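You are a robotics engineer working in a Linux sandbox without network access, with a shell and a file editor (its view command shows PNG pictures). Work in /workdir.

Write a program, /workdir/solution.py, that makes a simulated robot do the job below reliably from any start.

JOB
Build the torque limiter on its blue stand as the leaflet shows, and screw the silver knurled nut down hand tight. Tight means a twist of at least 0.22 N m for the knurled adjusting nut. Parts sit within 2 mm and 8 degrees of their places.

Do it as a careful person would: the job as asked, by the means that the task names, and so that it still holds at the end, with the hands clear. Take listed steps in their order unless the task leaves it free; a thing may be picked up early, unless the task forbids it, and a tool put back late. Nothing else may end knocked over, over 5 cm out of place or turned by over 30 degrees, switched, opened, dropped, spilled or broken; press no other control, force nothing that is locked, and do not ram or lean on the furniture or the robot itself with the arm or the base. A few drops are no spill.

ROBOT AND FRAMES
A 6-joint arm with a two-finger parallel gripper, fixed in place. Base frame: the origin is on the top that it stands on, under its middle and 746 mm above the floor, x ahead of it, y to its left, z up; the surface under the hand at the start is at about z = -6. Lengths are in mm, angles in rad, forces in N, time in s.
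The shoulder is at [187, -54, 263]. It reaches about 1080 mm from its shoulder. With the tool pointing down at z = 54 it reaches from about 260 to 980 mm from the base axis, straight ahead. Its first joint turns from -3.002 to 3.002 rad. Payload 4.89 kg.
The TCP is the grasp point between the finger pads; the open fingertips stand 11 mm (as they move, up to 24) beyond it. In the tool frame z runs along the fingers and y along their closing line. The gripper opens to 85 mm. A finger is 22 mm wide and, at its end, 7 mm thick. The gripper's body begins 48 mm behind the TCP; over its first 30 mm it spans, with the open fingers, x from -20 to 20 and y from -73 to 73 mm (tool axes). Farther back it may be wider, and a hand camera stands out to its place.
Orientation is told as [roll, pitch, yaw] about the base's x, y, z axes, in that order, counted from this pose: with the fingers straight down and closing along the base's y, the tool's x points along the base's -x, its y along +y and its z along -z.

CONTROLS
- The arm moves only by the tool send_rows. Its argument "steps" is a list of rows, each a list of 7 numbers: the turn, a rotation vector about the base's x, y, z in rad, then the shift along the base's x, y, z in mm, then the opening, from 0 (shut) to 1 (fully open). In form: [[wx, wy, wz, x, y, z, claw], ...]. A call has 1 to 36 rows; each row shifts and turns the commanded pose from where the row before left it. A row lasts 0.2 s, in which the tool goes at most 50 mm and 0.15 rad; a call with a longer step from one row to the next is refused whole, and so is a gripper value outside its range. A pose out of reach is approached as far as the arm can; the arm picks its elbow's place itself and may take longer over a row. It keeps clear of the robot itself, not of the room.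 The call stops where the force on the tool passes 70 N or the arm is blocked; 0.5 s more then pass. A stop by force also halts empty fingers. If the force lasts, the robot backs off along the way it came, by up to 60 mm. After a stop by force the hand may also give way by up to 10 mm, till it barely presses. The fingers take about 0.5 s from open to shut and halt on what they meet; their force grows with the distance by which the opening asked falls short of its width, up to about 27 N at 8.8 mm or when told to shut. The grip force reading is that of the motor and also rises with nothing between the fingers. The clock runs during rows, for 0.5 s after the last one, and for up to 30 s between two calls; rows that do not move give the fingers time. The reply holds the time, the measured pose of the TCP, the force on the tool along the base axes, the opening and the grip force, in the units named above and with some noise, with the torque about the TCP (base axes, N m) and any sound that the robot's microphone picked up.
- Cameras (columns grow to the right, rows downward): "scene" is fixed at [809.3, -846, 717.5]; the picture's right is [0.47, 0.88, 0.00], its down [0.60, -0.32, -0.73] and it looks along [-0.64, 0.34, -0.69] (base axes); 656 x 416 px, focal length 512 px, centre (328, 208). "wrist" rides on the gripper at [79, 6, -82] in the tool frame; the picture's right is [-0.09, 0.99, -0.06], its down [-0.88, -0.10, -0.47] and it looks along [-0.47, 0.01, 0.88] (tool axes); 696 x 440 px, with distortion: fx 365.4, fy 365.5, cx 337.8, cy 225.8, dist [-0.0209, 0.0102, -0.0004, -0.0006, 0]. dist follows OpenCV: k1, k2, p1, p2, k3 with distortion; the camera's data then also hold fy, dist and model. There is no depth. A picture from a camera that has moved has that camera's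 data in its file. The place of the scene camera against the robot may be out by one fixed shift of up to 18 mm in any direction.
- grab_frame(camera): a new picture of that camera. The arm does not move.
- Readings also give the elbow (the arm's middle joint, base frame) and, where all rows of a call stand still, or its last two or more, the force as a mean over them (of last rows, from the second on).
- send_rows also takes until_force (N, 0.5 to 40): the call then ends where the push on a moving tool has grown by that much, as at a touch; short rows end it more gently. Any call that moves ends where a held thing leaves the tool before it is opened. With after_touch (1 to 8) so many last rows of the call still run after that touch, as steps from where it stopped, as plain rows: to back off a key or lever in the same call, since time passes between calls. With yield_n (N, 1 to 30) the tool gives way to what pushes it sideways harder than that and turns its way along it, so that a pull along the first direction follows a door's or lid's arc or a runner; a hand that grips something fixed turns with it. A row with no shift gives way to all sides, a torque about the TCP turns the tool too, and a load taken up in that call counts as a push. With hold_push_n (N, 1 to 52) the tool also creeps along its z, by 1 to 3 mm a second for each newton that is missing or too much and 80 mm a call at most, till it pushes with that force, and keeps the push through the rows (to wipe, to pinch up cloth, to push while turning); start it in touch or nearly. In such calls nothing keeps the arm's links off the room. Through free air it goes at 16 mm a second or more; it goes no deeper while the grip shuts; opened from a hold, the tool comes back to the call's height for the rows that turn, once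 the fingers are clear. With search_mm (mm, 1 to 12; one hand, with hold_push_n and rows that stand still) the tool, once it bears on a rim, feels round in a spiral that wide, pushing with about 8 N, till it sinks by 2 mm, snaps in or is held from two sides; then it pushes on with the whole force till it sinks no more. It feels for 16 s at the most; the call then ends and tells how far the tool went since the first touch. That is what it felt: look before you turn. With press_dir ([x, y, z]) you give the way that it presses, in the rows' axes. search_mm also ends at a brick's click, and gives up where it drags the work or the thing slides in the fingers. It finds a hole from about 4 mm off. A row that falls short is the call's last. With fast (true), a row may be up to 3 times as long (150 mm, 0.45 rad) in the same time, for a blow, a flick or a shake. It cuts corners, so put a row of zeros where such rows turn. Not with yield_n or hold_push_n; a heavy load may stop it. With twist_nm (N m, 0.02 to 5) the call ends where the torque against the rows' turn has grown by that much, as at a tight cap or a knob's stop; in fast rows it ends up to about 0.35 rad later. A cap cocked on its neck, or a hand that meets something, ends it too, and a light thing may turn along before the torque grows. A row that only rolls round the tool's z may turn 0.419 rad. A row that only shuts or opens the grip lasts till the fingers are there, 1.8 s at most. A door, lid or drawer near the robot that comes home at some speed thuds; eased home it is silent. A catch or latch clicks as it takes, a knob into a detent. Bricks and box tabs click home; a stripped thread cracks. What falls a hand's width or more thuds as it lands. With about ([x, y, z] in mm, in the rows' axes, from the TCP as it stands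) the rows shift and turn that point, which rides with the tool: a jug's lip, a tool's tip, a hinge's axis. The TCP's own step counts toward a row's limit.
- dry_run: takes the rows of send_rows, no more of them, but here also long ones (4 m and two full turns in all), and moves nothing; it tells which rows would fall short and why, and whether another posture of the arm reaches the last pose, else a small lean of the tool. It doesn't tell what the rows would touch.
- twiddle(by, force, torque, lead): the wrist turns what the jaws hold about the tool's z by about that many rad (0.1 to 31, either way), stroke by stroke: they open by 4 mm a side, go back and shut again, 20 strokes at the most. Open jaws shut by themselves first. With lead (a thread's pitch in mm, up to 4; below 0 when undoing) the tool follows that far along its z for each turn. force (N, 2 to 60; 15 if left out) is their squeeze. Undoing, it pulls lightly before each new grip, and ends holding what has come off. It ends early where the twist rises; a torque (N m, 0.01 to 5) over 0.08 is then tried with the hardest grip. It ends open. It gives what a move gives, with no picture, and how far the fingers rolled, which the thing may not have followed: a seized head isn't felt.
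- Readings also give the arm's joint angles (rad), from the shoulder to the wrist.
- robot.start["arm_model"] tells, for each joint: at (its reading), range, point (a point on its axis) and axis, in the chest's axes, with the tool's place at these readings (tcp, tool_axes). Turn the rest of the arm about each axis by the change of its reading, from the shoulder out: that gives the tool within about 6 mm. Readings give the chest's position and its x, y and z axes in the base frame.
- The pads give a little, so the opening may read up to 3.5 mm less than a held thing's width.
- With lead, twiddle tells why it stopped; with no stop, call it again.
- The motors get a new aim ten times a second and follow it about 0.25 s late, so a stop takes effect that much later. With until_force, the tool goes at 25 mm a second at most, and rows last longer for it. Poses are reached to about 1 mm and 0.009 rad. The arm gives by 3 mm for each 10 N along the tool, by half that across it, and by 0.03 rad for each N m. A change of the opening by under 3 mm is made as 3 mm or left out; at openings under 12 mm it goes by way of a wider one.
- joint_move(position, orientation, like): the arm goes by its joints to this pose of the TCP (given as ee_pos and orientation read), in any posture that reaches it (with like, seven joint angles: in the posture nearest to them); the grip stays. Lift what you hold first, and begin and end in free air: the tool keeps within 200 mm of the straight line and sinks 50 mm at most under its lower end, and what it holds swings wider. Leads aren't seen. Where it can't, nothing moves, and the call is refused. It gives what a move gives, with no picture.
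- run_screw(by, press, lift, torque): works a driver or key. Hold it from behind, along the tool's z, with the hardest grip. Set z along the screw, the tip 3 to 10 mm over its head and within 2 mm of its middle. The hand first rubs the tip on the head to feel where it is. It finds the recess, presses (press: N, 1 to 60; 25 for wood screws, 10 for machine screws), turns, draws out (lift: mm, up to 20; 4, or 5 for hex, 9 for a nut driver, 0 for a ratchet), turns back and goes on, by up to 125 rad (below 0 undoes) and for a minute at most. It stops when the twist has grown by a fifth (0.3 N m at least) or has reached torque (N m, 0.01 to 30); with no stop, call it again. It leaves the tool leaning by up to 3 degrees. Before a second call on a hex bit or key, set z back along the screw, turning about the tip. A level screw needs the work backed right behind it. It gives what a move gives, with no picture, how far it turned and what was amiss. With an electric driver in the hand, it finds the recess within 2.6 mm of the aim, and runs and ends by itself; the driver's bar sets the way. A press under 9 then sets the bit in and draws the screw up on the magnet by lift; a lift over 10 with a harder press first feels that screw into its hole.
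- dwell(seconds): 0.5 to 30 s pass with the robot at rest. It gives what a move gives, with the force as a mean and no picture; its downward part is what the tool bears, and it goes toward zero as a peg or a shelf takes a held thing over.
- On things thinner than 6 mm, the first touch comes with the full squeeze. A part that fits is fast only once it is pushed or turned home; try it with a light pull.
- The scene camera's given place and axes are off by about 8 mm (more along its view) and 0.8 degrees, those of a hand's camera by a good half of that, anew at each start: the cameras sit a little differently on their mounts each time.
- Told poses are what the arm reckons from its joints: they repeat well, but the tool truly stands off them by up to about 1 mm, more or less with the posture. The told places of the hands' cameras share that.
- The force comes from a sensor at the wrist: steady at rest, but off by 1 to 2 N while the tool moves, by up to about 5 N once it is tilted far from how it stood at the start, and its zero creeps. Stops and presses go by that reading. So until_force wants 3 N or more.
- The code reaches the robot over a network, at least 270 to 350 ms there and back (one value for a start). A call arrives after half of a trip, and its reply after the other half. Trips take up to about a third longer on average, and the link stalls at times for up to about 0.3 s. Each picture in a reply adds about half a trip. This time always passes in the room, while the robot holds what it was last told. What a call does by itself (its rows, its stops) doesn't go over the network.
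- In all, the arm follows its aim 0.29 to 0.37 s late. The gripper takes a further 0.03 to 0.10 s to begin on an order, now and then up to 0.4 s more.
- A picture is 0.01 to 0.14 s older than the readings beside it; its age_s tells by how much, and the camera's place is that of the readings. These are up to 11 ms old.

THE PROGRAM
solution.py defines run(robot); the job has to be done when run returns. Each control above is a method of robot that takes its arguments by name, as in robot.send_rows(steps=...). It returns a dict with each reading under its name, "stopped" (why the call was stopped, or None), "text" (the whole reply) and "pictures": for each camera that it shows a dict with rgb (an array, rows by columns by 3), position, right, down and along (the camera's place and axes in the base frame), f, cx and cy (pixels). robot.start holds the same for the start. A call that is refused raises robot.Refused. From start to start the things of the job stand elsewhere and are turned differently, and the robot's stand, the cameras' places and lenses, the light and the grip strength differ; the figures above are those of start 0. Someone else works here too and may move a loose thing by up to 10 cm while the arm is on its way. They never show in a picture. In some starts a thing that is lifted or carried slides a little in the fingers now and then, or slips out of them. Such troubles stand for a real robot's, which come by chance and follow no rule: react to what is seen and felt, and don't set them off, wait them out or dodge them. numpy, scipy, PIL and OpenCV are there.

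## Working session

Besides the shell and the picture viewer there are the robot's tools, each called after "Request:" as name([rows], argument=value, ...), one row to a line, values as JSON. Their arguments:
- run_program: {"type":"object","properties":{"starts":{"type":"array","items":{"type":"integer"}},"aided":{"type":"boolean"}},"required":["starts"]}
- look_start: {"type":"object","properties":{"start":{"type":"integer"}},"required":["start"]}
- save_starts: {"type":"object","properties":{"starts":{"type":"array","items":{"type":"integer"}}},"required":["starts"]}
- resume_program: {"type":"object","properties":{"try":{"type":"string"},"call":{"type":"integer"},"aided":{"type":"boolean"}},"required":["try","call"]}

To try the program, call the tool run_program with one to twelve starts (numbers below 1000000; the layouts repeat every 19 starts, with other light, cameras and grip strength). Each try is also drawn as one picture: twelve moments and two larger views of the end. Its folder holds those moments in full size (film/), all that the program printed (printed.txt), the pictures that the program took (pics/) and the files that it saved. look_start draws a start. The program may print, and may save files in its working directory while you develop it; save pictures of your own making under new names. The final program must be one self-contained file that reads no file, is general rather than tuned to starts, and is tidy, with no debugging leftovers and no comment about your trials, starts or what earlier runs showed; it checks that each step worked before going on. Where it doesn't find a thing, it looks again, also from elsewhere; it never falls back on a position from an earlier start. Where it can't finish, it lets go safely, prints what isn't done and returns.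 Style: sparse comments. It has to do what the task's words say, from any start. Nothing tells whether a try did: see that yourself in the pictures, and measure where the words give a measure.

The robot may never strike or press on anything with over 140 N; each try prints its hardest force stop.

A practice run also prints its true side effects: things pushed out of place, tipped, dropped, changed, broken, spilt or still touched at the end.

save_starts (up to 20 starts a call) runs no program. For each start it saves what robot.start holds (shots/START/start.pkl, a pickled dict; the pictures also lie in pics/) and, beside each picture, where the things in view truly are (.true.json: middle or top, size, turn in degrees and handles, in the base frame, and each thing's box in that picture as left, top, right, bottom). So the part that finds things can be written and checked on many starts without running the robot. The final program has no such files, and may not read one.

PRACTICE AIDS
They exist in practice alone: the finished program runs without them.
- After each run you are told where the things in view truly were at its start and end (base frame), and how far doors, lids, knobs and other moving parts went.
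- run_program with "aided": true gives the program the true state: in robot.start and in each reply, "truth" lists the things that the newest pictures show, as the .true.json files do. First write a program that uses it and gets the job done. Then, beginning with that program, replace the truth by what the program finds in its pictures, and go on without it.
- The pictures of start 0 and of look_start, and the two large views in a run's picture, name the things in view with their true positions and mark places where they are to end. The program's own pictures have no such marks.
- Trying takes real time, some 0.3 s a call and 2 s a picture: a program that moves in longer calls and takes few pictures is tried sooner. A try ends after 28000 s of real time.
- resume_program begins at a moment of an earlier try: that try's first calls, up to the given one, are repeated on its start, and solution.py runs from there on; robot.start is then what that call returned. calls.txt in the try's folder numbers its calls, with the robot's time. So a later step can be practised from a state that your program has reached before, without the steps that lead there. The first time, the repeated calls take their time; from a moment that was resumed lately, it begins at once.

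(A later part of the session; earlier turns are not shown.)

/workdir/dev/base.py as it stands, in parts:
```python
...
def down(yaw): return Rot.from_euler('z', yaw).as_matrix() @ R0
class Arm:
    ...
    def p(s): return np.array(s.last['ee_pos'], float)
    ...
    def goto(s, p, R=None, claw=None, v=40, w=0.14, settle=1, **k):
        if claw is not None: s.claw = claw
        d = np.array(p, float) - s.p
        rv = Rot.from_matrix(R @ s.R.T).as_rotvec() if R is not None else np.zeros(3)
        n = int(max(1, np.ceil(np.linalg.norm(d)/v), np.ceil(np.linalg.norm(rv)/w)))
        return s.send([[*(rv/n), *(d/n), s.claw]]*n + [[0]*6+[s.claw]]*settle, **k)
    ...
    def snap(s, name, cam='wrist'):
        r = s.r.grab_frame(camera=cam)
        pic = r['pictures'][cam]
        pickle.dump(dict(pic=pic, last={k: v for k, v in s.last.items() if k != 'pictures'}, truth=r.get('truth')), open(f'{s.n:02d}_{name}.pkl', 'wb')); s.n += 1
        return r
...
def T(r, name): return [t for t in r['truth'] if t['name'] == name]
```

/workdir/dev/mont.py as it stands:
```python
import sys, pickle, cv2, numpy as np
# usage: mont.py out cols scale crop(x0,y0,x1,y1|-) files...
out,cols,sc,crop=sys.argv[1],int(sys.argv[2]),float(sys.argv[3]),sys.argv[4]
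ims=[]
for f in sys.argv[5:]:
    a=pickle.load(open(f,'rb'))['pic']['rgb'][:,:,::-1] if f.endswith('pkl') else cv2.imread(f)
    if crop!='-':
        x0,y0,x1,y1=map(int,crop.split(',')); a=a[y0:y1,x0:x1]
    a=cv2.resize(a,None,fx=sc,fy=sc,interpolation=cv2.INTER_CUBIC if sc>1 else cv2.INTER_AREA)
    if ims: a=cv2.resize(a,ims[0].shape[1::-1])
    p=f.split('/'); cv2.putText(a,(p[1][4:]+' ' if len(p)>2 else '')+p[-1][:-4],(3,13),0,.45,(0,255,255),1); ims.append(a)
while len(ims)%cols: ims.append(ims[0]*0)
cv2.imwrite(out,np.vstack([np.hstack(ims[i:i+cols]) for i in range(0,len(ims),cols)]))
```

Request:
save_starts(starts=[19,20,21,22,23,24,25,26,27,28,29,30,31,32,33,34,35,36,37,38])

```text
shots/19: start.pkl, pics/000_scene.true.json, pics/000_wrist.true.json
shots/20: start.pkl, pics/000_scene.true.json, pics/000_wrist.true.json
shots/21: start.pkl, pics/000_scene.true.json, pics/000_wrist.true.json
shots/22: start.pkl, pics/000_scene.true.json, pics/000_wrist.true.json
shots/23: start.pkl, pics/000_scene.true.json, pics/000_wrist.true.json
shots/24: start.pkl, pics/000_scene.true.json, pics/000_wrist.true.json
shots/25: start.pkl, pics/000_scene.true.json, pics/000_wrist.true.json
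shots/26: start.pkl, pics/000_scene.true.json, pics/000_wrist.true.json
shots/27: start.pkl, pics/000_scene.true.json, pics/000_wrist.true.json
shots/28: start.pkl, pics/000_scene.true.json, pics/000_wrist.true.json
shots/29: start.pkl, pics/000_scene.true.json, pics/000_wrist.true.json
shots/30: start.pkl, pics/000_scene.true.json, pics/000_wrist.true.json
shots/31: start.pkl, pics/000_scene.true.json, pics/000_wrist.true.json
shots/32: start.pkl, pics/000_scene.true.json, pics/000_wrist.true.json
shots/33: start.pkl, pics/000_scene.true.json, pics/000_wrist.true.json
shots/34: start.pkl, pics/000_scene.true.json, pics/000_wrist.true.json
shots/35: start.pkl, pics/000_scene.true.json, pics/000_wrist.true.json
shots/36: start.pkl, pics/000_scene.true.json, pics/000_wrist.true.json
shots/37: start.pkl, pics/000_scene.true.json, pics/000_wrist.true.json
shots/38: start.pkl, pics/000_scene.true.json, pics/000_wrist.true.json
```

```bash
cd /workdir && head -62 $(ls -d runs/* | tail -1)/printed.txt | cut -c1-170; python3 - <<'E'
import json,pickle
for s in (0,19,38,1,20,14,33,16,35):
    d=pickle.load(open(f'shots/{s}/start.pkl','rb'))
    print(s,d['ee_pos'],[(t['name'][:7],t['centre'],t['size'][0],t['yaw'],t['tilt']) for t in json.load(open(f'shots/{s}/pics/000_scene.true.json'))['things'] if t['name'] in('limiter stand','pressure plate','knurled adjusting nut')])
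E
```

```text
go 3.1 [329.8, -479.8, 119.7] [0.0, 0.002, -0.997] [-0.2, 0.2, -0.1] 85.0 0.1 None
zero 4.3 [329.6, -479.9, 119.9] [0.0, 0.0, -0.997] [-0.1, 0.0, -0.2] 85.0 0.1 None
zero 5.5 [329.6, -479.9, 119.9] [0.0, 0.0, -0.997] [0.1, -0.1, -0.1] 85.0 0.1 None
zero 6.7 [329.6, -479.9, 119.9] [0.0, 0.0, -0.997] [0.0, 0.0, -0.1] 85.0 0.1 None
dwell 8.5 [329.6, -479.9, 119.9] [0.0, 0.0, -0.997] [-0.2, 0.1, -0.4] 85.0 0.0 None
x0.2 9.7 [330.1, -480.4, 119.9] [0.0, 0.0, -0.997] [0.2, 0.2, -0.1] 85.0 0.0 None
x0.2 10.9 [329.9, -480.3, 119.9] [0.0, 0.0, -0.997] [0.0, 0.3, -0.2] 85.0 0.1 None
x0.2 12.2 [329.9, -480.3, 119.9] [0.0, 0.0, -0.997] [0.2, 0.2, 0.0] 85.0 0.0 None
x0.2 13.4 [329.9, -480.3, 119.9] [0.0, 0.0, -0.997] [0.0, 0.1, -0.2] 85.0 0.1 None
x-0.2 14.6 [329.9, -480.3, 119.9] [0.0, 0.0, -0.997] [0.1, 0.2, 0.1] 85.0 0.1 None
x-0.2 15.8 [329.9, -480.3, 119.9] [0.0, 0.0, -0.997] [0.0, 0.2, 0.1] 85.0 0.1 None
x-0.2 17.0 [329.9, -480.3, 119.9] [0.0, 0.0, -0.997] [0.0, 0.2, -0.1] 85.0 0.1 None
x-0.2 18.2 [329.9, -480.3, 119.9] [0.0, 0.0, -0.997] [0.2, 0.2, -0.2] 85.0 0.1 None
x0.5 19.4 [329.9, -480.3, 119.9] [0.0, 0.0, -0.997] [0.2, 0.4, 0.0] 85.0 0.0 None
x0.5 20.7 [329.9, -480.3, 119.9] [0.0, 0.0, -0.997] [0.0, 0.1, -0.1] 85.0 0.2 None
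x-0.5 21.9 [329.9, -480.3, 119.9] [0.0, 0.0, -0.997] [0.1, 0.0, -0.3] 85.0 0.0 None
x-0.5 23.1 [329.8, -480.3, 119.9] [0.0, 0.0, -0.997] [-0.2, 0.1, 0.0] 85.0 0.0 None
x2 24.3 [331.5, -479.9, 119.8] [0.0, 0.0, -0.997] [-0.1, -0.1, 0.0] 85.0 0.0 None
x-2 25.6 [330.0, -480.4, 119.9] [0.0, 0.0, -0.997] [0.2, 0.0, 0.1] 85.0 0.1 None
x10 26.8 [339.9, -479.5, 119.9] [0.0, 0.002, -0.995] [-0.6, 0.2, -0.3] 85.0 0.0 None
x-10 28.0 [330.1, -480.5, 119.7] [0.001, 0.0, -0.996] [0.0, 0.3, -0.3] 85.0 0.0 None
x10 29.2 [339.8, -479.8, 120.1] [0.0, 0.002, -0.995] [0.1, -0.2, -0.2] 85.0 0.0 None
x-10 30.4 [329.6, -480.3, 119.9] [0.002, 0.0, -0.996] [0.2, 0.6, -0.1] 85.0 0.1 None
rx0.003 31.6 [329.8, -480.3, 119.9] [0.0, 0.0, -0.996] [0.0, 0.4, -0.1] 85.0 0.0 None
rx0.003 32.9 [329.8, -480.3, 119.9] [0.0, 0.0, -0.996] [0.2, 0.3, -0.2] 85.0 0.0 None
rx-0.003 34.1 [329.8, -480.3, 119.9] [0.0, 0.0, -0.996] [0.0, 0.4, -0.1] 85.0 0.0 None
rx-0.003 35.3 [329.8, -480.3, 119.9] [0.0, 0.0, -0.996] [0.1, 0.2, -0.1] 85.0 0.1 None
z-5 36.5 [329.5, -480.0, 114.8] [0.0, 0.002, -0.996] [0.0, 0.1, 0.1] 85.0 0.0 None
z-5 37.8 [329.5, -480.1, 109.8] [0.0, 0.0, -0.996] [0.0, -0.1, 0.1] 85.0 0.2 None
z-5 39.0 [329.8, -480.3, 104.8] [0.0, 0.002, -0.996] [-0.3, -0.2, 0.3] 85.0 0.1 None
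z-5 40.2 [329.9, -480.3, 99.7] [0.0, 0.0, -0.996] [-0.2, -0.1, 0.1] 85.0 0.1 None
z-20 41.4 [329.6, -481.0, 80.0] [0.0, 0.002, -0.996] [0.4, -0.1, 0.3] 85.0 0.1 None
z-20 42.6 [330.1, -480.2, 59.9] [0.0, 0.002, -0.996] [-0.1, -0.4, 0.1] 85.0 0.1 None
STOP stopped in row 27: the force on the tool changed by as much as was asked; the commanded pose now lies on the row's line, as far along as the tool got
touch85 50.6 [329.5, -480.3, 4.1] [0.0, 0.0, -1.005] [-0.3, -0.1, 1.0] 85.0 0.3 stopped in row 27: the force on the tool changed by as much as was asked; the commanded po
t: 50.6
ee_pos: [329.5, -480.3, 4.1]
orientation: [0.0, 0.0, -1.005]
ft_force: [-0.3, -0.1, 1.0]
wrist_torque: [0.01, -0.03, 0.01]
opening: 85.0
grasp_force: 0.3
joint angles: [-1.306, 0.663, 0.0, 2.023, 2.684, 1.571, -0.3]
elbow: [135.1, -250.0, 598.0]
joints allow a turn about the tool's z of: [3.316, -2.618]
chest position: [0.2, -0.2, 263.0]
chest axes: [[1.0, 0.0, 0.0], [0.0, 1.0, 0.0], [0.0, 0.0, 1.0]]
stopped in row 27: the force on the tool changed by as much as was asked; the commanded pose now lies on the row's line, as far along as the tool got
 rest 52.2 [329.5, -480.3, 4.2] [0.0, 0.0, -1.005] [-0.4, 0.1, 0.4] 85.0 0.4 None
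 up1 54.0 [329.5, -480.3, 4.2] [0.0, 0.0, -1.005] [-0.4, 0.0, 0.6] 85.0 0.3 None
STOP stopped in row 20: the force on the tool changed by as much as was asked; the commanded pose now lies on the row's line, as far along as the tool got
touch70 62.3 [330.1, -480.4, 9.6] [0.0, -0.002, -0.998] [-0.3, -0.3, 0.5] 70.6 0.2 stopped in row 20: the force on the tool changed by as much as was asked; the commanded
 rest 64.0 [330.1, -480.4, 9.6] [0.0, -0.002, -1.0] [-0.4, -0.5, 0.7] 70.6 0.2 None
 up1 65.8 [330.1, -480.4, 9.6] [0.0, -0.002, -1.0] [-0.3, -0.4, 0.5] 70.6 0.0 None
STOP stopped in row 18: the force on the tool changed by as much as was asked; the commanded pose now lies on the row's line, as far along as the tool got
touch60 73.5 [329.4, -480.1, 12.1] [0.0, -0.002, -0.998] [-0.4, -0.2, 0.5] 60.5 0.2 stopped in row 18: the force on the tool changed by as much as was asked; the commande
 rest 75.1 [329.4, -480.1, 12.1] [0.0, -0.002, -1.0] [-0.2, 0.2, 0.3] 60.5 0.0 None
 up1 76.9 [329.4, -480.1, 12.1] [0.0, -0.002, -1.0] [-0.5, -0.1, 0.4] 60.5 0.5 None
STOP stopped in row 17: the force on the tool changed by as much as was asked; the commanded pose now lies on the row's line, as far along as the tool got
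touch52 84.4 [329.3, -479.8, 13.7] [0.0, -0.004, -1.0] [-0.3, 0.0, 0.2] 52.3 0.2 stopped in row 17: the force on the tool changed by as much as was asked; the commanded p
 rest 86.0 [329.3, -479.8, 13.7] [0.0, -0.004, -1.0] [-0.3, 0.1, 0.0] 52.3 0.3 None
 up1 87.8 [329.3, -479.8, 13.7] [0.0, -0.004, -1.0] [-0.1, -0.1, 0.0] 52.3 0.0 None
0 [2.0, -480.3, 308.9] [('limiter', [174.0, -526.0, 34.0], 151.0, -176.0, 0), ('pressur', [279.0, -733.0, 21.0], 44.0, -32.0, 0), ('knurled', [110.0, -666.0, 2.0], 42.0, 91.0, 0)]
19 [40.7, -593.7, 309.5] [('limiter', [174.0, -526.0, 34.0], 151.0, -176.0, 0), ('pressur', [279.0, -733.0, 21.0], 44.0, -32.0, 0), ('knurled', [110.0, -666.0, 2.0], 42.0, 91.0, 0)]
38 [331.9, -325.6, 266.9] [('limiter', [174.0, -526.0, 34.0], 151.0, -176.0, 0), ('pressur', [279.0, -733.0, 21.0], 44.0, -32.0, 0), ('knurled', [110.0, -666.0, 2.0], 42.0, 91.0, 0)]
1 [414.0, -133.3, 263.4] [('limiter', [548.0, -229.0, 38.0], 161.0, -133.0, 0), ('pressur', [739.0, -388.0, 25.0], 47.0, 53.0, 0), ('knurled', [863.0, -425.0, 18.0], 45.0, 145.0, 0)]
20 [627.0, -44.9, 301.1] [('limiter', [548.0, -229.0, 38.0], 161.0, -133.0, 0), ('pressur', [739.0, -388.0, 25.0], 47.0, 53.0, 0), ('knurled', [863.0, -425.0, 18.0], 45.0, 145.0, 0)]
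14 [419.6, -178.6, 340.2] [('limiter', [878.0, 127.0, 32.0], 157.0, -79.0, 0), ('pressur', [711.0, 55.0, 19.0], 46.0, 57.0, 0), ('knurled', [551.0, 54.0, 3.0], 44.0, -17.0, 15)]
33 [441.9, -411.5, 347.4] [('limiter', [878.0, 127.0, 32.0], 157.0, -79.0, 0), ('pressur', [711.0, 56.0, 19.0], 46.0, 57.0, 0), ('knurled', [551.0, 54.0, 3.0], 44.0, -17.0, 15)]
16 [481.2, -289.9, 305.6] [('limiter', [767.0, -417.0, 39.0], 158.0, 70.0, 0), ('pressur', [558.0, -244.0, 26.0], 46.0, -7.0, 0), ('knurled', [481.0, -384.0, 16.0], 44.0, -173.0, 39)]
35 [349.8, -391.2, 346.2] [('limiter', [767.0, -417.0, 39.0], 158.0, 70.0, 0), ('pressur', [558.0, -244.0, 26.0], 46.0, -7.0, 0), ('knurled', [481.0, -384.0, 16.0], 44.0, -173.0, 39)]
```

```bash
cd /workdir && cat dev/base.py > solution.py; cat >> solution.py <<'E'
def run(robot):
    a = Arm(robot)
    log = open('log.txt','w')
    tr = robot.start['truth']
    hub = np.array(T(robot.start,'limiter stand')[0]['centre'])
    parts = [t for t in tr if t['name'] in ('friction lining','bronze centre bush','plate sprocket','pressure plate')]
    nut = np.array(T(robot.start,'knurled adjusting nut')[0]['centre'])
    def az(p): return np.arctan2(p[1], p[0]-60)
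    def look(name, p, yaw, z, ahead):
        R = down(yaw); q = np.array([p[0], p[1], z]) + ahead*np.array([np.cos(yaw), np.sin(yaw), 0])
        r = a.goto(q, R); print(name, np.round(a.p-q,1), r['stopped'], file=log); a.snap(name)
    print(robot.dry_run(steps=[[0,0,0,50,0,0,1],[0,0,0,1500,0,0,1]]), file=log)
    print(robot.dry_run(steps=[[0,0,0,50,0,0,1]]), file=log)
    a.goto(a.p, down(az(a.p)))
    look('standfar', hub, az(hub), 220, -20)
    look('hub', hub, az(hub), 120, 40)
    look('hub', hub, az(hub)+1.9, 120, 40)
    look('hub', hub, az(hub), 120, -20)
    look('hub', hub, az(hub)-1.9, 120, 40)
    c = np.mean([t['centre'] for t in parts], 0)
    a.goto(a.p+[0,0,40], down(az(hub)))
    look('board', c, az(c), 260, -20)
    for t in parts:
        if t['name'] in ('plate sprocket',):
            look('cal', t['centre'], az(c)+1.9, 120, 20)
            look('cal', t['centre'], az(c), 120, 20)
            look('cal', t['centre'], az(c)-1.9, 120, 20)
        look(t['name'].split()[-1], t['centre'], az(t['centre']), 80, 0)
    a.goto(a.p+[0,0,60])
    look('nutfar', nut, az(nut), 200, -40)
    look('nut', nut, az(nut), 100, 0)
    look('nut', nut, az(nut)+1.0, 115, 30)
E
```

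```text
(no output)
```

Request:
run_program(starts=[0,1,2,4,6,10,13,14,16,17], aided=true)

```text
start 0: the program ran to its end; ended at 68 s after 39 calls; force stops 0; side effects: none; picture: runs/005_start0/film.png
truly, at the start (base frame, mm): limiter stand middle [174.0, -526.0, 34.0], turned -176.0 degrees; friction lining middle [406.0, -602.0, 20.0], turned -40.0 degrees; bronze centre bush middle [471.0, -666.0, 21.0], turned -32.0 degrees; plate sprocket middle [343.0, -666.0, 21.0], turned -45.0 degrees; friction lining middle [406.0, -730.0, 20.0], turned 155.0 degrees; pressure plate middle [279.0, -733.0, 21.0], turned -32.0 degrees; knurled adjusting nut middle [110.0, -666.0, 2.0], turned 91.0 degrees; coupling stand middle [24.0, -415.0, 43.0], turned 138.0 degrees; upper coupling hub middle [-92.0, -307.0, 24.0], turned 138.0 degrees; coupling leaflet middle [-284.0, -528.0, 128.0], turned 139.0 degrees; new spider middle [-34.0, -243.0, 14.0], turned 138.0 degrees; scrap tray middle [-208.0, -366.0, 7.0], turned 138.0 degrees; parts board middle [-97.0, -244.0, 4.0], turned 138.0 degrees; cracked spider middle [-101.0, -172.0, 14.0], turned 138.0 degrees; limiter leaflet middle [82.0, -859.0, 128.0], turned 137.0 degrees
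truly, at the end (base frame, mm): limiter stand middle [174.0, -526.0, 34.0], turned -176.0 degrees; friction lining middle [406.0, -602.0, 20.0], turned -40.0 degrees; bronze centre bush middle [471.0, -666.0, 21.0], turned -32.0 degrees; plate sprocket middle [343.0, -666.0, 21.0], turned -45.0 degrees; friction lining middle [406.0, -730.0, 20.0], turned 155.0 degrees; pressure plate middle [279.0, -733.0, 21.0], turned -32.0 degrees; knurled adjusting nut middle [110.0, -666.0, 2.0], turned 91.0 degrees; limiter leaflet middle [82.0, -859.0, 128.0], turned 137.0 degrees; parts board middle [375.0, -698.0, 7.0], turned 135.0 degrees; coupling stand middle [24.0, -415.0, 43.0], turned 138.0 degrees; wooden mallet middle [371.0, -979.0, 23.0], turned -123.0 degrees; coupling leaflet middle [-284.0, -528.0, 128.0], turned 139.0 degrees; upper coupling hub middle [-92.0, -307.0, 24.0], turned 138.0 degrees

start 1: the program ran to its end; ended at 62 s after 39 calls; force stops 0; side effects: none; picture: runs/005_start1/film.png
truly, at the start (base frame, mm): limiter stand middle [548.0, -229.0, 38.0], turned -133.0 degrees; friction lining middle [724.0, -195.0, 24.0], turned -15.0 degrees; bronze centre bush middle [820.0, -188.0, 25.0], turned -4.0 degrees; plate sprocket middle [731.0, -291.0, 25.0], turned -177.0 degrees; friction lining middle [826.0, -283.0, 24.0], turned 25.0 degrees; pressure plate middle [739.0, -388.0, 25.0], turned 53.0 degrees; knurled adjusting nut middle [863.0, -425.0, 18.0], turned 145.0 degrees; coupling stand middle [388.0, -332.0, 47.0], turned 136.0 degrees; new spider middle [200.0, -217.0, 18.0], turned 176.0 degrees; upper coupling hub middle [193.0, -307.0, 25.0], turned 176.0 degrees; parts board middle [149.0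, -258.0, 7.0], turned 176.0 degrees; cracked spider middle [102.0, -207.0, 18.0], turned 176.0 degrees
truly, at the end (base frame, mm): limiter stand middle [548.0, -229.0, 38.0], turned -133.0 degrees; friction lining middle [724.0, -195.0, 24.0], turned -15.0 degrees; bronze centre bush middle [820.0, -188.0, 25.0], turned -4.0 degrees; plate sprocket middle [731.0, -291.0, 25.0], turned -177.0 degrees; friction lining middle [826.0, -283.0, 24.0], turned 25.0 degrees; pressure plate middle [739.0, -388.0, 25.0], turned 53.0 degrees; knurled adjusting nut middle [863.0, -425.0, 18.0], turned 145.0 degrees; parts board middle [779.0, -288.0, 11.0], turned -176.0 degrees; wooden mallet middle [992.0, -543.0, 25.0], turned -96.0 degrees; limiter leaflet middle [673.0, -603.0, 136.0], turned 176.0 degrees

start 2: the program ran to its end; ended at 67 s after 39 calls; force stops 0; side effects: none; picture: runs/005_start2/film.png
truly, at the start (base frame, mm): limiter stand middle [722.0, -441.0, 34.0], turned 37.0 degrees; friction lining middle [633.0, -296.0, 20.0], turned 173.0 degrees; bronze centre bush middle [451.0, -394.0, 21.0], turned 136.0 degrees; plate sprocket middle [580.0, -370.0, 22.0], turned -19.0 degrees; friction lining middle [505.0, -317.0, 20.0], turned 128.0 degrees; pressure plate middle [529.0, -448.0, 22.0], turned -29.0 degrees; knurled adjusting nut middle [502.0, -515.0, 2.0], turned -49.0 degrees; parts board middle [543.0, -344.0, 8.0], turned -35.0 degrees
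truly, at the end (base frame, mm): limiter stand middle [722.0, -441.0, 34.0], turned 37.0 degrees; friction lining middle [633.0, -296.0, 20.0], turned 173.0 degrees; bronze centre bush middle [451.0, -394.0, 21.0], turned 136.0 degrees; plate sprocket middle [580.0, -370.0, 22.0], turned -19.0 degrees; friction lining middle [505.0, -317.0, 20.0], turned 128.0 degrees; pressure plate middle [529.0, -448.0, 22.0], turned -29.0 degrees; knurled adjusting nut middle [502.0, -515.0, 2.0], turned -49.0 degrees; parts board middle [543.0, -344.0, 8.0], turned -35.0 degrees; coupling stand middle [869.0, -598.0, 43.0], turned 6.0 degrees; limiter leaflet middle [780.0, -145.0, 132.0], turned -33.0 degrees

start 4: the program ran to its end; ended at 66 s after 39 calls; force stops 0; side effects: none; picture: runs/005_start4/film.png
truly, at the start (base frame, mm): limiter stand middle [434.0, -263.0, 42.0], turned -99.0 degrees; friction lining middle [665.0, -261.0, 28.0], turned -165.0 degrees; bronze centre bush middle [761.0, -270.0, 29.0], turned 158.0 degrees; plate sprocket middle [656.0, -355.0, 29.0], turned -25.0 degrees; friction lining middle [644.0, -452.0, 28.0], turned 0.0 degrees; pressure plate middle [751.0, -365.0, 29.0], turned -144.0 degrees; knurled adjusting nut middle [773.0, -492.0, 21.0], turned -150.0 degrees; coupling leaflet middle [111.0, -573.0, 126.0], turned 175.0 degrees; coupling stand middle [255.0, -346.0, 50.0], turned -172.0 degrees; upper coupling hub middle [56.0, -281.0, 29.0], turned 174.0 degrees; scrap tray middle [45.0, -399.0, 13.0], turned 175.0 degrees; new spider middle [64.0, -202.0, 19.0], turned 174.0 degrees; parts board middle [18.0, -237.0, 9.0], turned 174.0 degrees
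truly, at the end (base frame, mm): limiter stand middle [434.0, -263.0, 42.0], turned -99.0 degrees; friction lining middle [665.0, -261.0, 28.0], turned -165.0 degrees; bronze centre bush middle [761.0, -270.0, 29.0], turned 158.0 degrees; plate sprocket middle [656.0, -355.0, 29.0], turned -25.0 degrees; friction lining middle [644.0, -452.0, 28.0], turned 0.0 degrees; pressure plate middle [751.0, -365.0, 29.0], turned -144.0 degrees; knurled adjusting nut middle [773.0, -492.0, 21.0], turned -150.0 degrees; parts board middle [703.0, -361.0, 14.0], turned 174.0 degrees; wooden mallet middle [900.0, -561.0, 29.0], turned -103.0 degrees; limiter leaflet middle [580.0, -619.0, 126.0], turned 176.0 degrees; bench oil can middle [1127.0, -683.0, 86.0], turned -137.0 degrees

start 6: the program ran to its end; ended at 69 s after 39 calls; force stops 0; side effects: none; picture: runs/005_start6/film.png
truly, at the start (base frame, mm): limiter stand middle [618.0, -668.0, 40.0], turned 24.0 degrees; friction lining middle [568.0, -528.0, 26.0], turned -86.0 degrees; bronze centre bush middle [359.0, -523.0, 27.0], turned -78.0 degrees; plate sprocket middle [483.0, -567.0, 27.0], turned 119.0 degrees; friction lining middle [399.0, -606.0, 26.0], turned 123.0 degrees; pressure plate middle [444.0, -483.0, 27.0], turned 163.0 degrees; knurled adjusting nut middle [646.0, -532.0, 8.0], turned 145.0 degrees; wooden mallet middle [421.0, -290.0, 31.0], turned 43.0 degrees; parts board middle [463.0, -524.0, 13.0], turned -64.0 degrees; lid middle [346.0, 10.0, 162.0], turned -14.0 degrees; limiter leaflet middle [737.0, -405.0, 129.0], turned -44.0 degrees; bench oil can middle [346.0, 10.0, 85.0], turned -14.0 degrees
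truly, at the end (base frame, mm): limiter stand middle [618.0, -668.0, 40.0], turned 24.0 degrees; friction lining middle [568.0, -528.0, 26.0], turned -86.0 degrees; bronze centre bush middle [359.0, -523.0, 27.0], turned -78.0 degrees; plate sprocket middle [483.0, -567.0, 27.0], turned 119.0 degrees; friction lining middle [399.0, -606.0, 26.0], turned 123.0 degrees; pressure plate middle [444.0, -483.0, 27.0], turned 163.0 degrees; knurled adjusting nut middle [646.0, -532.0, 8.0], turned 145.0 degrees; limiter leaflet middle [737.0, -405.0, 129.0], turned -44.0 degrees; parts board middle [463.0, -524.0, 13.0], turned -64.0 degrees; coupling stand middle [774.0, -818.0, 50.0], turned -49.0 degrees; wooden mallet middle [421.0, -290.0, 31.0], turned 43.0 degrees; coupling leaflet middle [1068.0, -708.0, 129.0], turned -44.0 degrees

start 10: the program ran to its end; ended at 69 s after 39 calls; force stops 0; side effects: none; picture: runs/005_start10/film.png
truly, at the start (base frame, mm): limiter stand middle [494.0, -107.0, 35.0], turned 158.0 degrees; friction lining middle [633.0, -37.0, 22.0], turned 39.0 degrees; bronze centre bush middle [701.0, 14.0, 23.0], turned 39.0 degrees; plate sprocket middle [684.0, -104.0, 23.0], turned -128.0 degrees; friction lining middle [734.0, -173.0, 22.0], turned 42.0 degrees; pressure plate middle [751.0, -53.0, 23.0], turned 70.0 degrees; knurled adjusting nut middle [617.0, -268.0, 5.0], turned 13.0 degrees; coupling leaflet middle [242.0, -528.0, 131.0], turned -168.0 degrees; coupling stand middle [302.0, -219.0, 46.0], turned -168.0 degrees; limiter leaflet middle [703.0, -417.0, 131.0], turned -169.0 degrees; upper coupling hub middle [144.0, -250.0, 28.0], turned -168.0 degrees; scrap tray middle [128.0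, -381.0, 10.0], turned -168.0 degrees; new spider middle [126.0, -170.0, 17.0], turned -168.0 degrees
truly, at the end (base frame, mm): limiter stand middle [494.0, -107.0, 35.0], turned 158.0 degrees; friction lining middle [633.0, -37.0, 22.0], turned 39.0 degrees; bronze centre bush middle [701.0, 14.0, 23.0], turned 39.0 degrees; plate sprocket middle [684.0, -104.0, 23.0], turned -128.0 degrees; friction lining middle [734.0, -173.0, 22.0], turned 42.0 degrees; pressure plate middle [751.0, -53.0, 23.0], turned 70.0 degrees; knurled adjusting nut middle [617.0, -268.0, 5.0], turned 13.0 degrees; limiter leaflet middle [703.0, -417.0, 131.0], turned -169.0 degrees; parts board middle [717.0, -78.0, 10.0], turned -143.0 degrees; coupling stand middle [302.0, -219.0, 46.0], turned -168.0 degrees; wooden mallet middle [977.0, -285.0, 30.0], turned -80.0 degrees

start 13: the program ran to its end; ended at 67 s after 39 calls; force stops 0; side effects: none; picture: runs/005_start13/film.png
truly, at the start (base frame, mm): limiter stand middle [542.0, -157.0, 38.0], turned -26.0 degrees; friction lining middle [692.0, -31.0, 24.0], turned 14.0 degrees; bronze centre bush middle [787.0, -6.0, 25.0], turned -163.0 degrees; plate sprocket middle [716.0, -123.0, 25.0], turned -161.0 degrees; friction lining middle [809.0, -101.0, 24.0], turned 7.0 degrees; pressure plate middle [738.0, -221.0, 25.0], turned 52.0 degrees; knurled adjusting nut middle [828.0, 18.0, 17.0], turned 90.0 degrees; limiter leaflet middle [721.0, -401.0, 134.0], turned -169.0 degrees; coupling stand middle [340.0, -197.0, 44.0], turned -172.0 degrees; coupling leaflet middle [277.0, -516.0, 134.0], turned -168.0 degrees; upper coupling hub middle [181.0, -235.0, 24.0], turned -168.0 degrees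; scrap tray middle [165.0, -367.0, 9.0], turned -168.0 degrees; parts board middle [763.0, -112.0, 10.0], turned -166.0 degrees; new spider middle [165.0, -158.0, 15.0], turned -168.0 degrees
truly, at the end (base frame, mm): limiter stand middle [542.0, -157.0, 38.0], turned -26.0 degrees; friction lining middle [692.0, -31.0, 24.0], turned 14.0 degrees; bronze centre bush middle [787.0, -6.0, 25.0], turned -163.0 degrees; friction lining middle [809.0, -101.0, 24.0], turned 7.0 degrees; pressure plate middle [738.0, -221.0, 25.0], turned 52.0 degrees; knurled adjusting nut middle [828.0, 18.0, 17.0], turned 90.0 degrees; parts board middle [763.0, -112.0, 10.0], turned -166.0 degrees; wooden mallet middle [1025.0, -263.0, 25.0], turned -58.0 degrees

start 14: the program ran to its end; ended at 67 s after 39 calls; force stops 0; side effects: none; picture: runs/005_start14/film.png
truly, at the start (base frame, mm): limiter stand middle [878.0, 127.0, 32.0], turned -79.0 degrees; friction lining middle [711.0, -132.0, 18.0], turned -11.0 degrees; bronze centre bush middle [617.0, -132.0, 19.0], turned -177.0 degrees; plate sprocket middle [712.0, -38.0, 19.0], turned 2.0 degrees; friction lining middle [618.0, -38.0, 18.0], turned 11.0 degrees; pressure plate middle [711.0, 55.0, 19.0], turned 57.0 degrees; knurled adjusting nut middle [551.0, 54.0, 3.0], turned -17.0 degrees; parts board middle [665.0, -38.0, 5.0], turned 0.0 degrees
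truly, at the end (base frame, mm): limiter stand middle [878.0, 127.0, 32.0], turned -79.0 degrees; friction lining middle [711.0, -132.0, 18.0], turned -11.0 degrees; bronze centre bush middle [617.0, -132.0, 19.0], turned -177.0 degrees; plate sprocket middle [712.0, -38.0, 19.0], turned 2.0 degrees; friction lining middle [618.0, -38.0, 18.0], turned 11.0 degrees; pressure plate middle [711.0, 55.0, 19.0], turned 57.0 degrees; knurled adjusting nut middle [551.0, 54.0, 3.0], turned -17.0 degrees; parts board middle [665.0, -38.0, 5.0], turned 0.0 degrees; wooden mallet middle [407.0, 162.0, 23.0], turned 81.0 degrees; limiter leaflet middle [732.0, 324.0, 115.0], turned 15.0 degrees; lid middle [197.0, 312.0, 139.0], turned 37.0 degrees; bench oil can middle [197.0, 312.0, 69.0], turned 37.0 degrees

start 16: the program ran to its end; ended at 66 s after 39 calls; force stops 0; side effects: none; picture: runs/005_start16/film.png
truly, at the start (base frame, mm): limiter stand middle [767.0, -417.0, 39.0], turned 70.0 degrees; friction lining middle [546.0, -378.0, 25.0], turned -28.0 degrees; bronze centre bush middle [485.0, -307.0, 26.0], turned -59.0 degrees; plate sprocket middle [619.0, -316.0, 26.0], turned -45.0 degrees; friction lining middle [690.0, -251.0, 25.0], turned 115.0 degrees; pressure plate middle [558.0, -244.0, 26.0], turned -7.0 degrees; knurled adjusting nut middle [481.0, -384.0, 16.0], turned -173.0 degrees; parts board middle [588.0, -280.0, 12.0], turned -49.0 degrees; limiter leaflet middle [828.0, -113.0, 135.0], turned -43.0 degrees
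truly, at the end (base frame, mm): limiter stand middle [767.0, -417.0, 39.0], turned 70.0 degrees; friction lining middle [546.0, -378.0, 25.0], turned -28.0 degrees; bronze centre bush middle [485.0, -307.0, 26.0], turned -59.0 degrees; plate sprocket middle [619.0, -316.0, 26.0], turned -45.0 degrees; friction lining middle [690.0, -251.0, 25.0], turned 115.0 degrees; pressure plate middle [558.0, -244.0, 26.0], turned -7.0 degrees; knurled adjusting nut middle [481.0, -384.0, 16.0], turned -173.0 degrees; parts board middle [588.0, -280.0, 12.0], turned -49.0 degrees; limiter leaflet middle [828.0, -113.0, 135.0], turned -43.0 degrees; coupling stand middle [895.0, -560.0, 45.0], turned -39.0 degrees

start 17: the program ran to its end; ended at 67 s after 39 calls; force stops 0; side effects: none; picture: runs/005_start17/film.png
truly, at the start (base frame, mm): limiter stand middle [909.0, 52.0, 32.0], turned -142.0 degrees; friction lining middle [714.0, -95.0, 20.0], turned 178.0 degrees; bronze centre bush middle [630.0, -102.0, 21.0], turned 8.0 degrees; plate sprocket middle [706.0, -10.0, 21.0], turned -170.0 degrees; friction lining middle [698.0, 71.0, 20.0], turned -173.0 degrees; pressure plate middle [623.0, -18.0, 21.0], turned -132.0 degrees; knurled adjusting nut middle [708.0, -173.0, 3.0], turned -111.0 degrees; parts board middle [664.0, -14.0, 8.0], turned 5.0 degrees
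truly, at the end (base frame, mm): limiter stand middle [909.0, 52.0, 32.0], turned -142.0 degrees; friction lining middle [714.0, -95.0, 20.0], turned 178.0 degrees; bronze centre bush middle [630.0, -102.0, 21.0], turned 8.0 degrees; plate sprocket middle [706.0, -10.0, 21.0], turned -170.0 degrees; friction lining middle [698.0, 71.0, 20.0], turned -173.0 degrees; pressure plate middle [623.0, -18.0, 21.0], turned -132.0 degrees; knurled adjusting nut middle [708.0, -173.0, 3.0], turned -111.0 degrees; parts board middle [664.0, -14.0, 8.0], turned 5.0 degrees; limiter leaflet middle [702.0, 276.0, 126.0], turned 13.0 degrees; coupling stand middle [1096.0, 78.0, 45.0], turned 14.0 degrees
```

```bash
cd /workdir && head -2 runs/005_start17/log.txt | cut -c1-700; grep -v "None$" runs/005*/log.txt | grep -v "'text'" | cut -c1-260; python3 dev/mont.py dev/m.png 3 0.9 - runs/005_start{0,1,13,14,16,17}/*board.pkl;  python3 dev/mont.py dev/m2.png 6 1.6 235,10,435,190 runs/005_start{1,2,4,6,10,13,14,16}/0[124]_hub.pkl
```

```text
{'stopped': None, 'text': 'would fall short: row 2 (row 2: joint 3 at its end (1 is at the shoulder); short by 1162.0 mm and 0.0 rad; no clear posture reaches the last pose from here)', 'would fall short': 'row 2 (row 2: joint 3 at its end (1 is at the shoulder); short by 1162.0 mm and 0.0 rad; no clear posture reaches the last pose from here)', 'truth': [{'name': 'limiter stand', 'centre': [909.0, 52.0, 32.0], 'size': [140.0, 102.0, 74.0], 'yaw': -142.0, 'tilt': 0, 'foot_top_z': [-4.0, 69.0]}, {'name': 'friction lining', 'centre': [714.0, -95.0, 20.0], 'size': [41.0, 41.0, 4.0], 'yaw': 178.0, 'tilt': 0, 'foot_top_z': [18.0, 22.0]}, {'name': 'bronze centre bush', 'centre': [630.0, -102.0, 21
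{'stopped': None, 'text': 'every row is in reach', 'every row is in reach': '', 'truth': [{'name': 'limiter stand', 'centre': [909.0, 52.0, 32.0], 'size': [140.0, 102.0, 74.0], 'yaw': -142.0, 'tilt': 0, 'foot_top_z': [-4.0, 69.0]}, {'name': 'friction lining', 'centre': [714.0, -95.0, 20.0], 'size': [41.0, 41.0, 4.0], 'yaw': 178.0, 'tilt': 0, 'foot_top_z': [18.0, 22.0]}, {'name': 'bronze centre bush', 'centre': [630.0, -102.0, 21.0], 'size': [29.0, 29.0, 5.0], 'yaw': 8.0, 'tilt': 0, 'foot_top_z': [18.0, 23.0]}, {'name': 'plate sprocket', 'centre': [706.0, -10.0, 21.0], 'size': [55.0, 54.0, 6.0], 'yaw': -170.0, 'tilt': 0, 'foot_top_z': [18.0, 23.0]}, {'name': 'friction lining', 'centre': [698.
```

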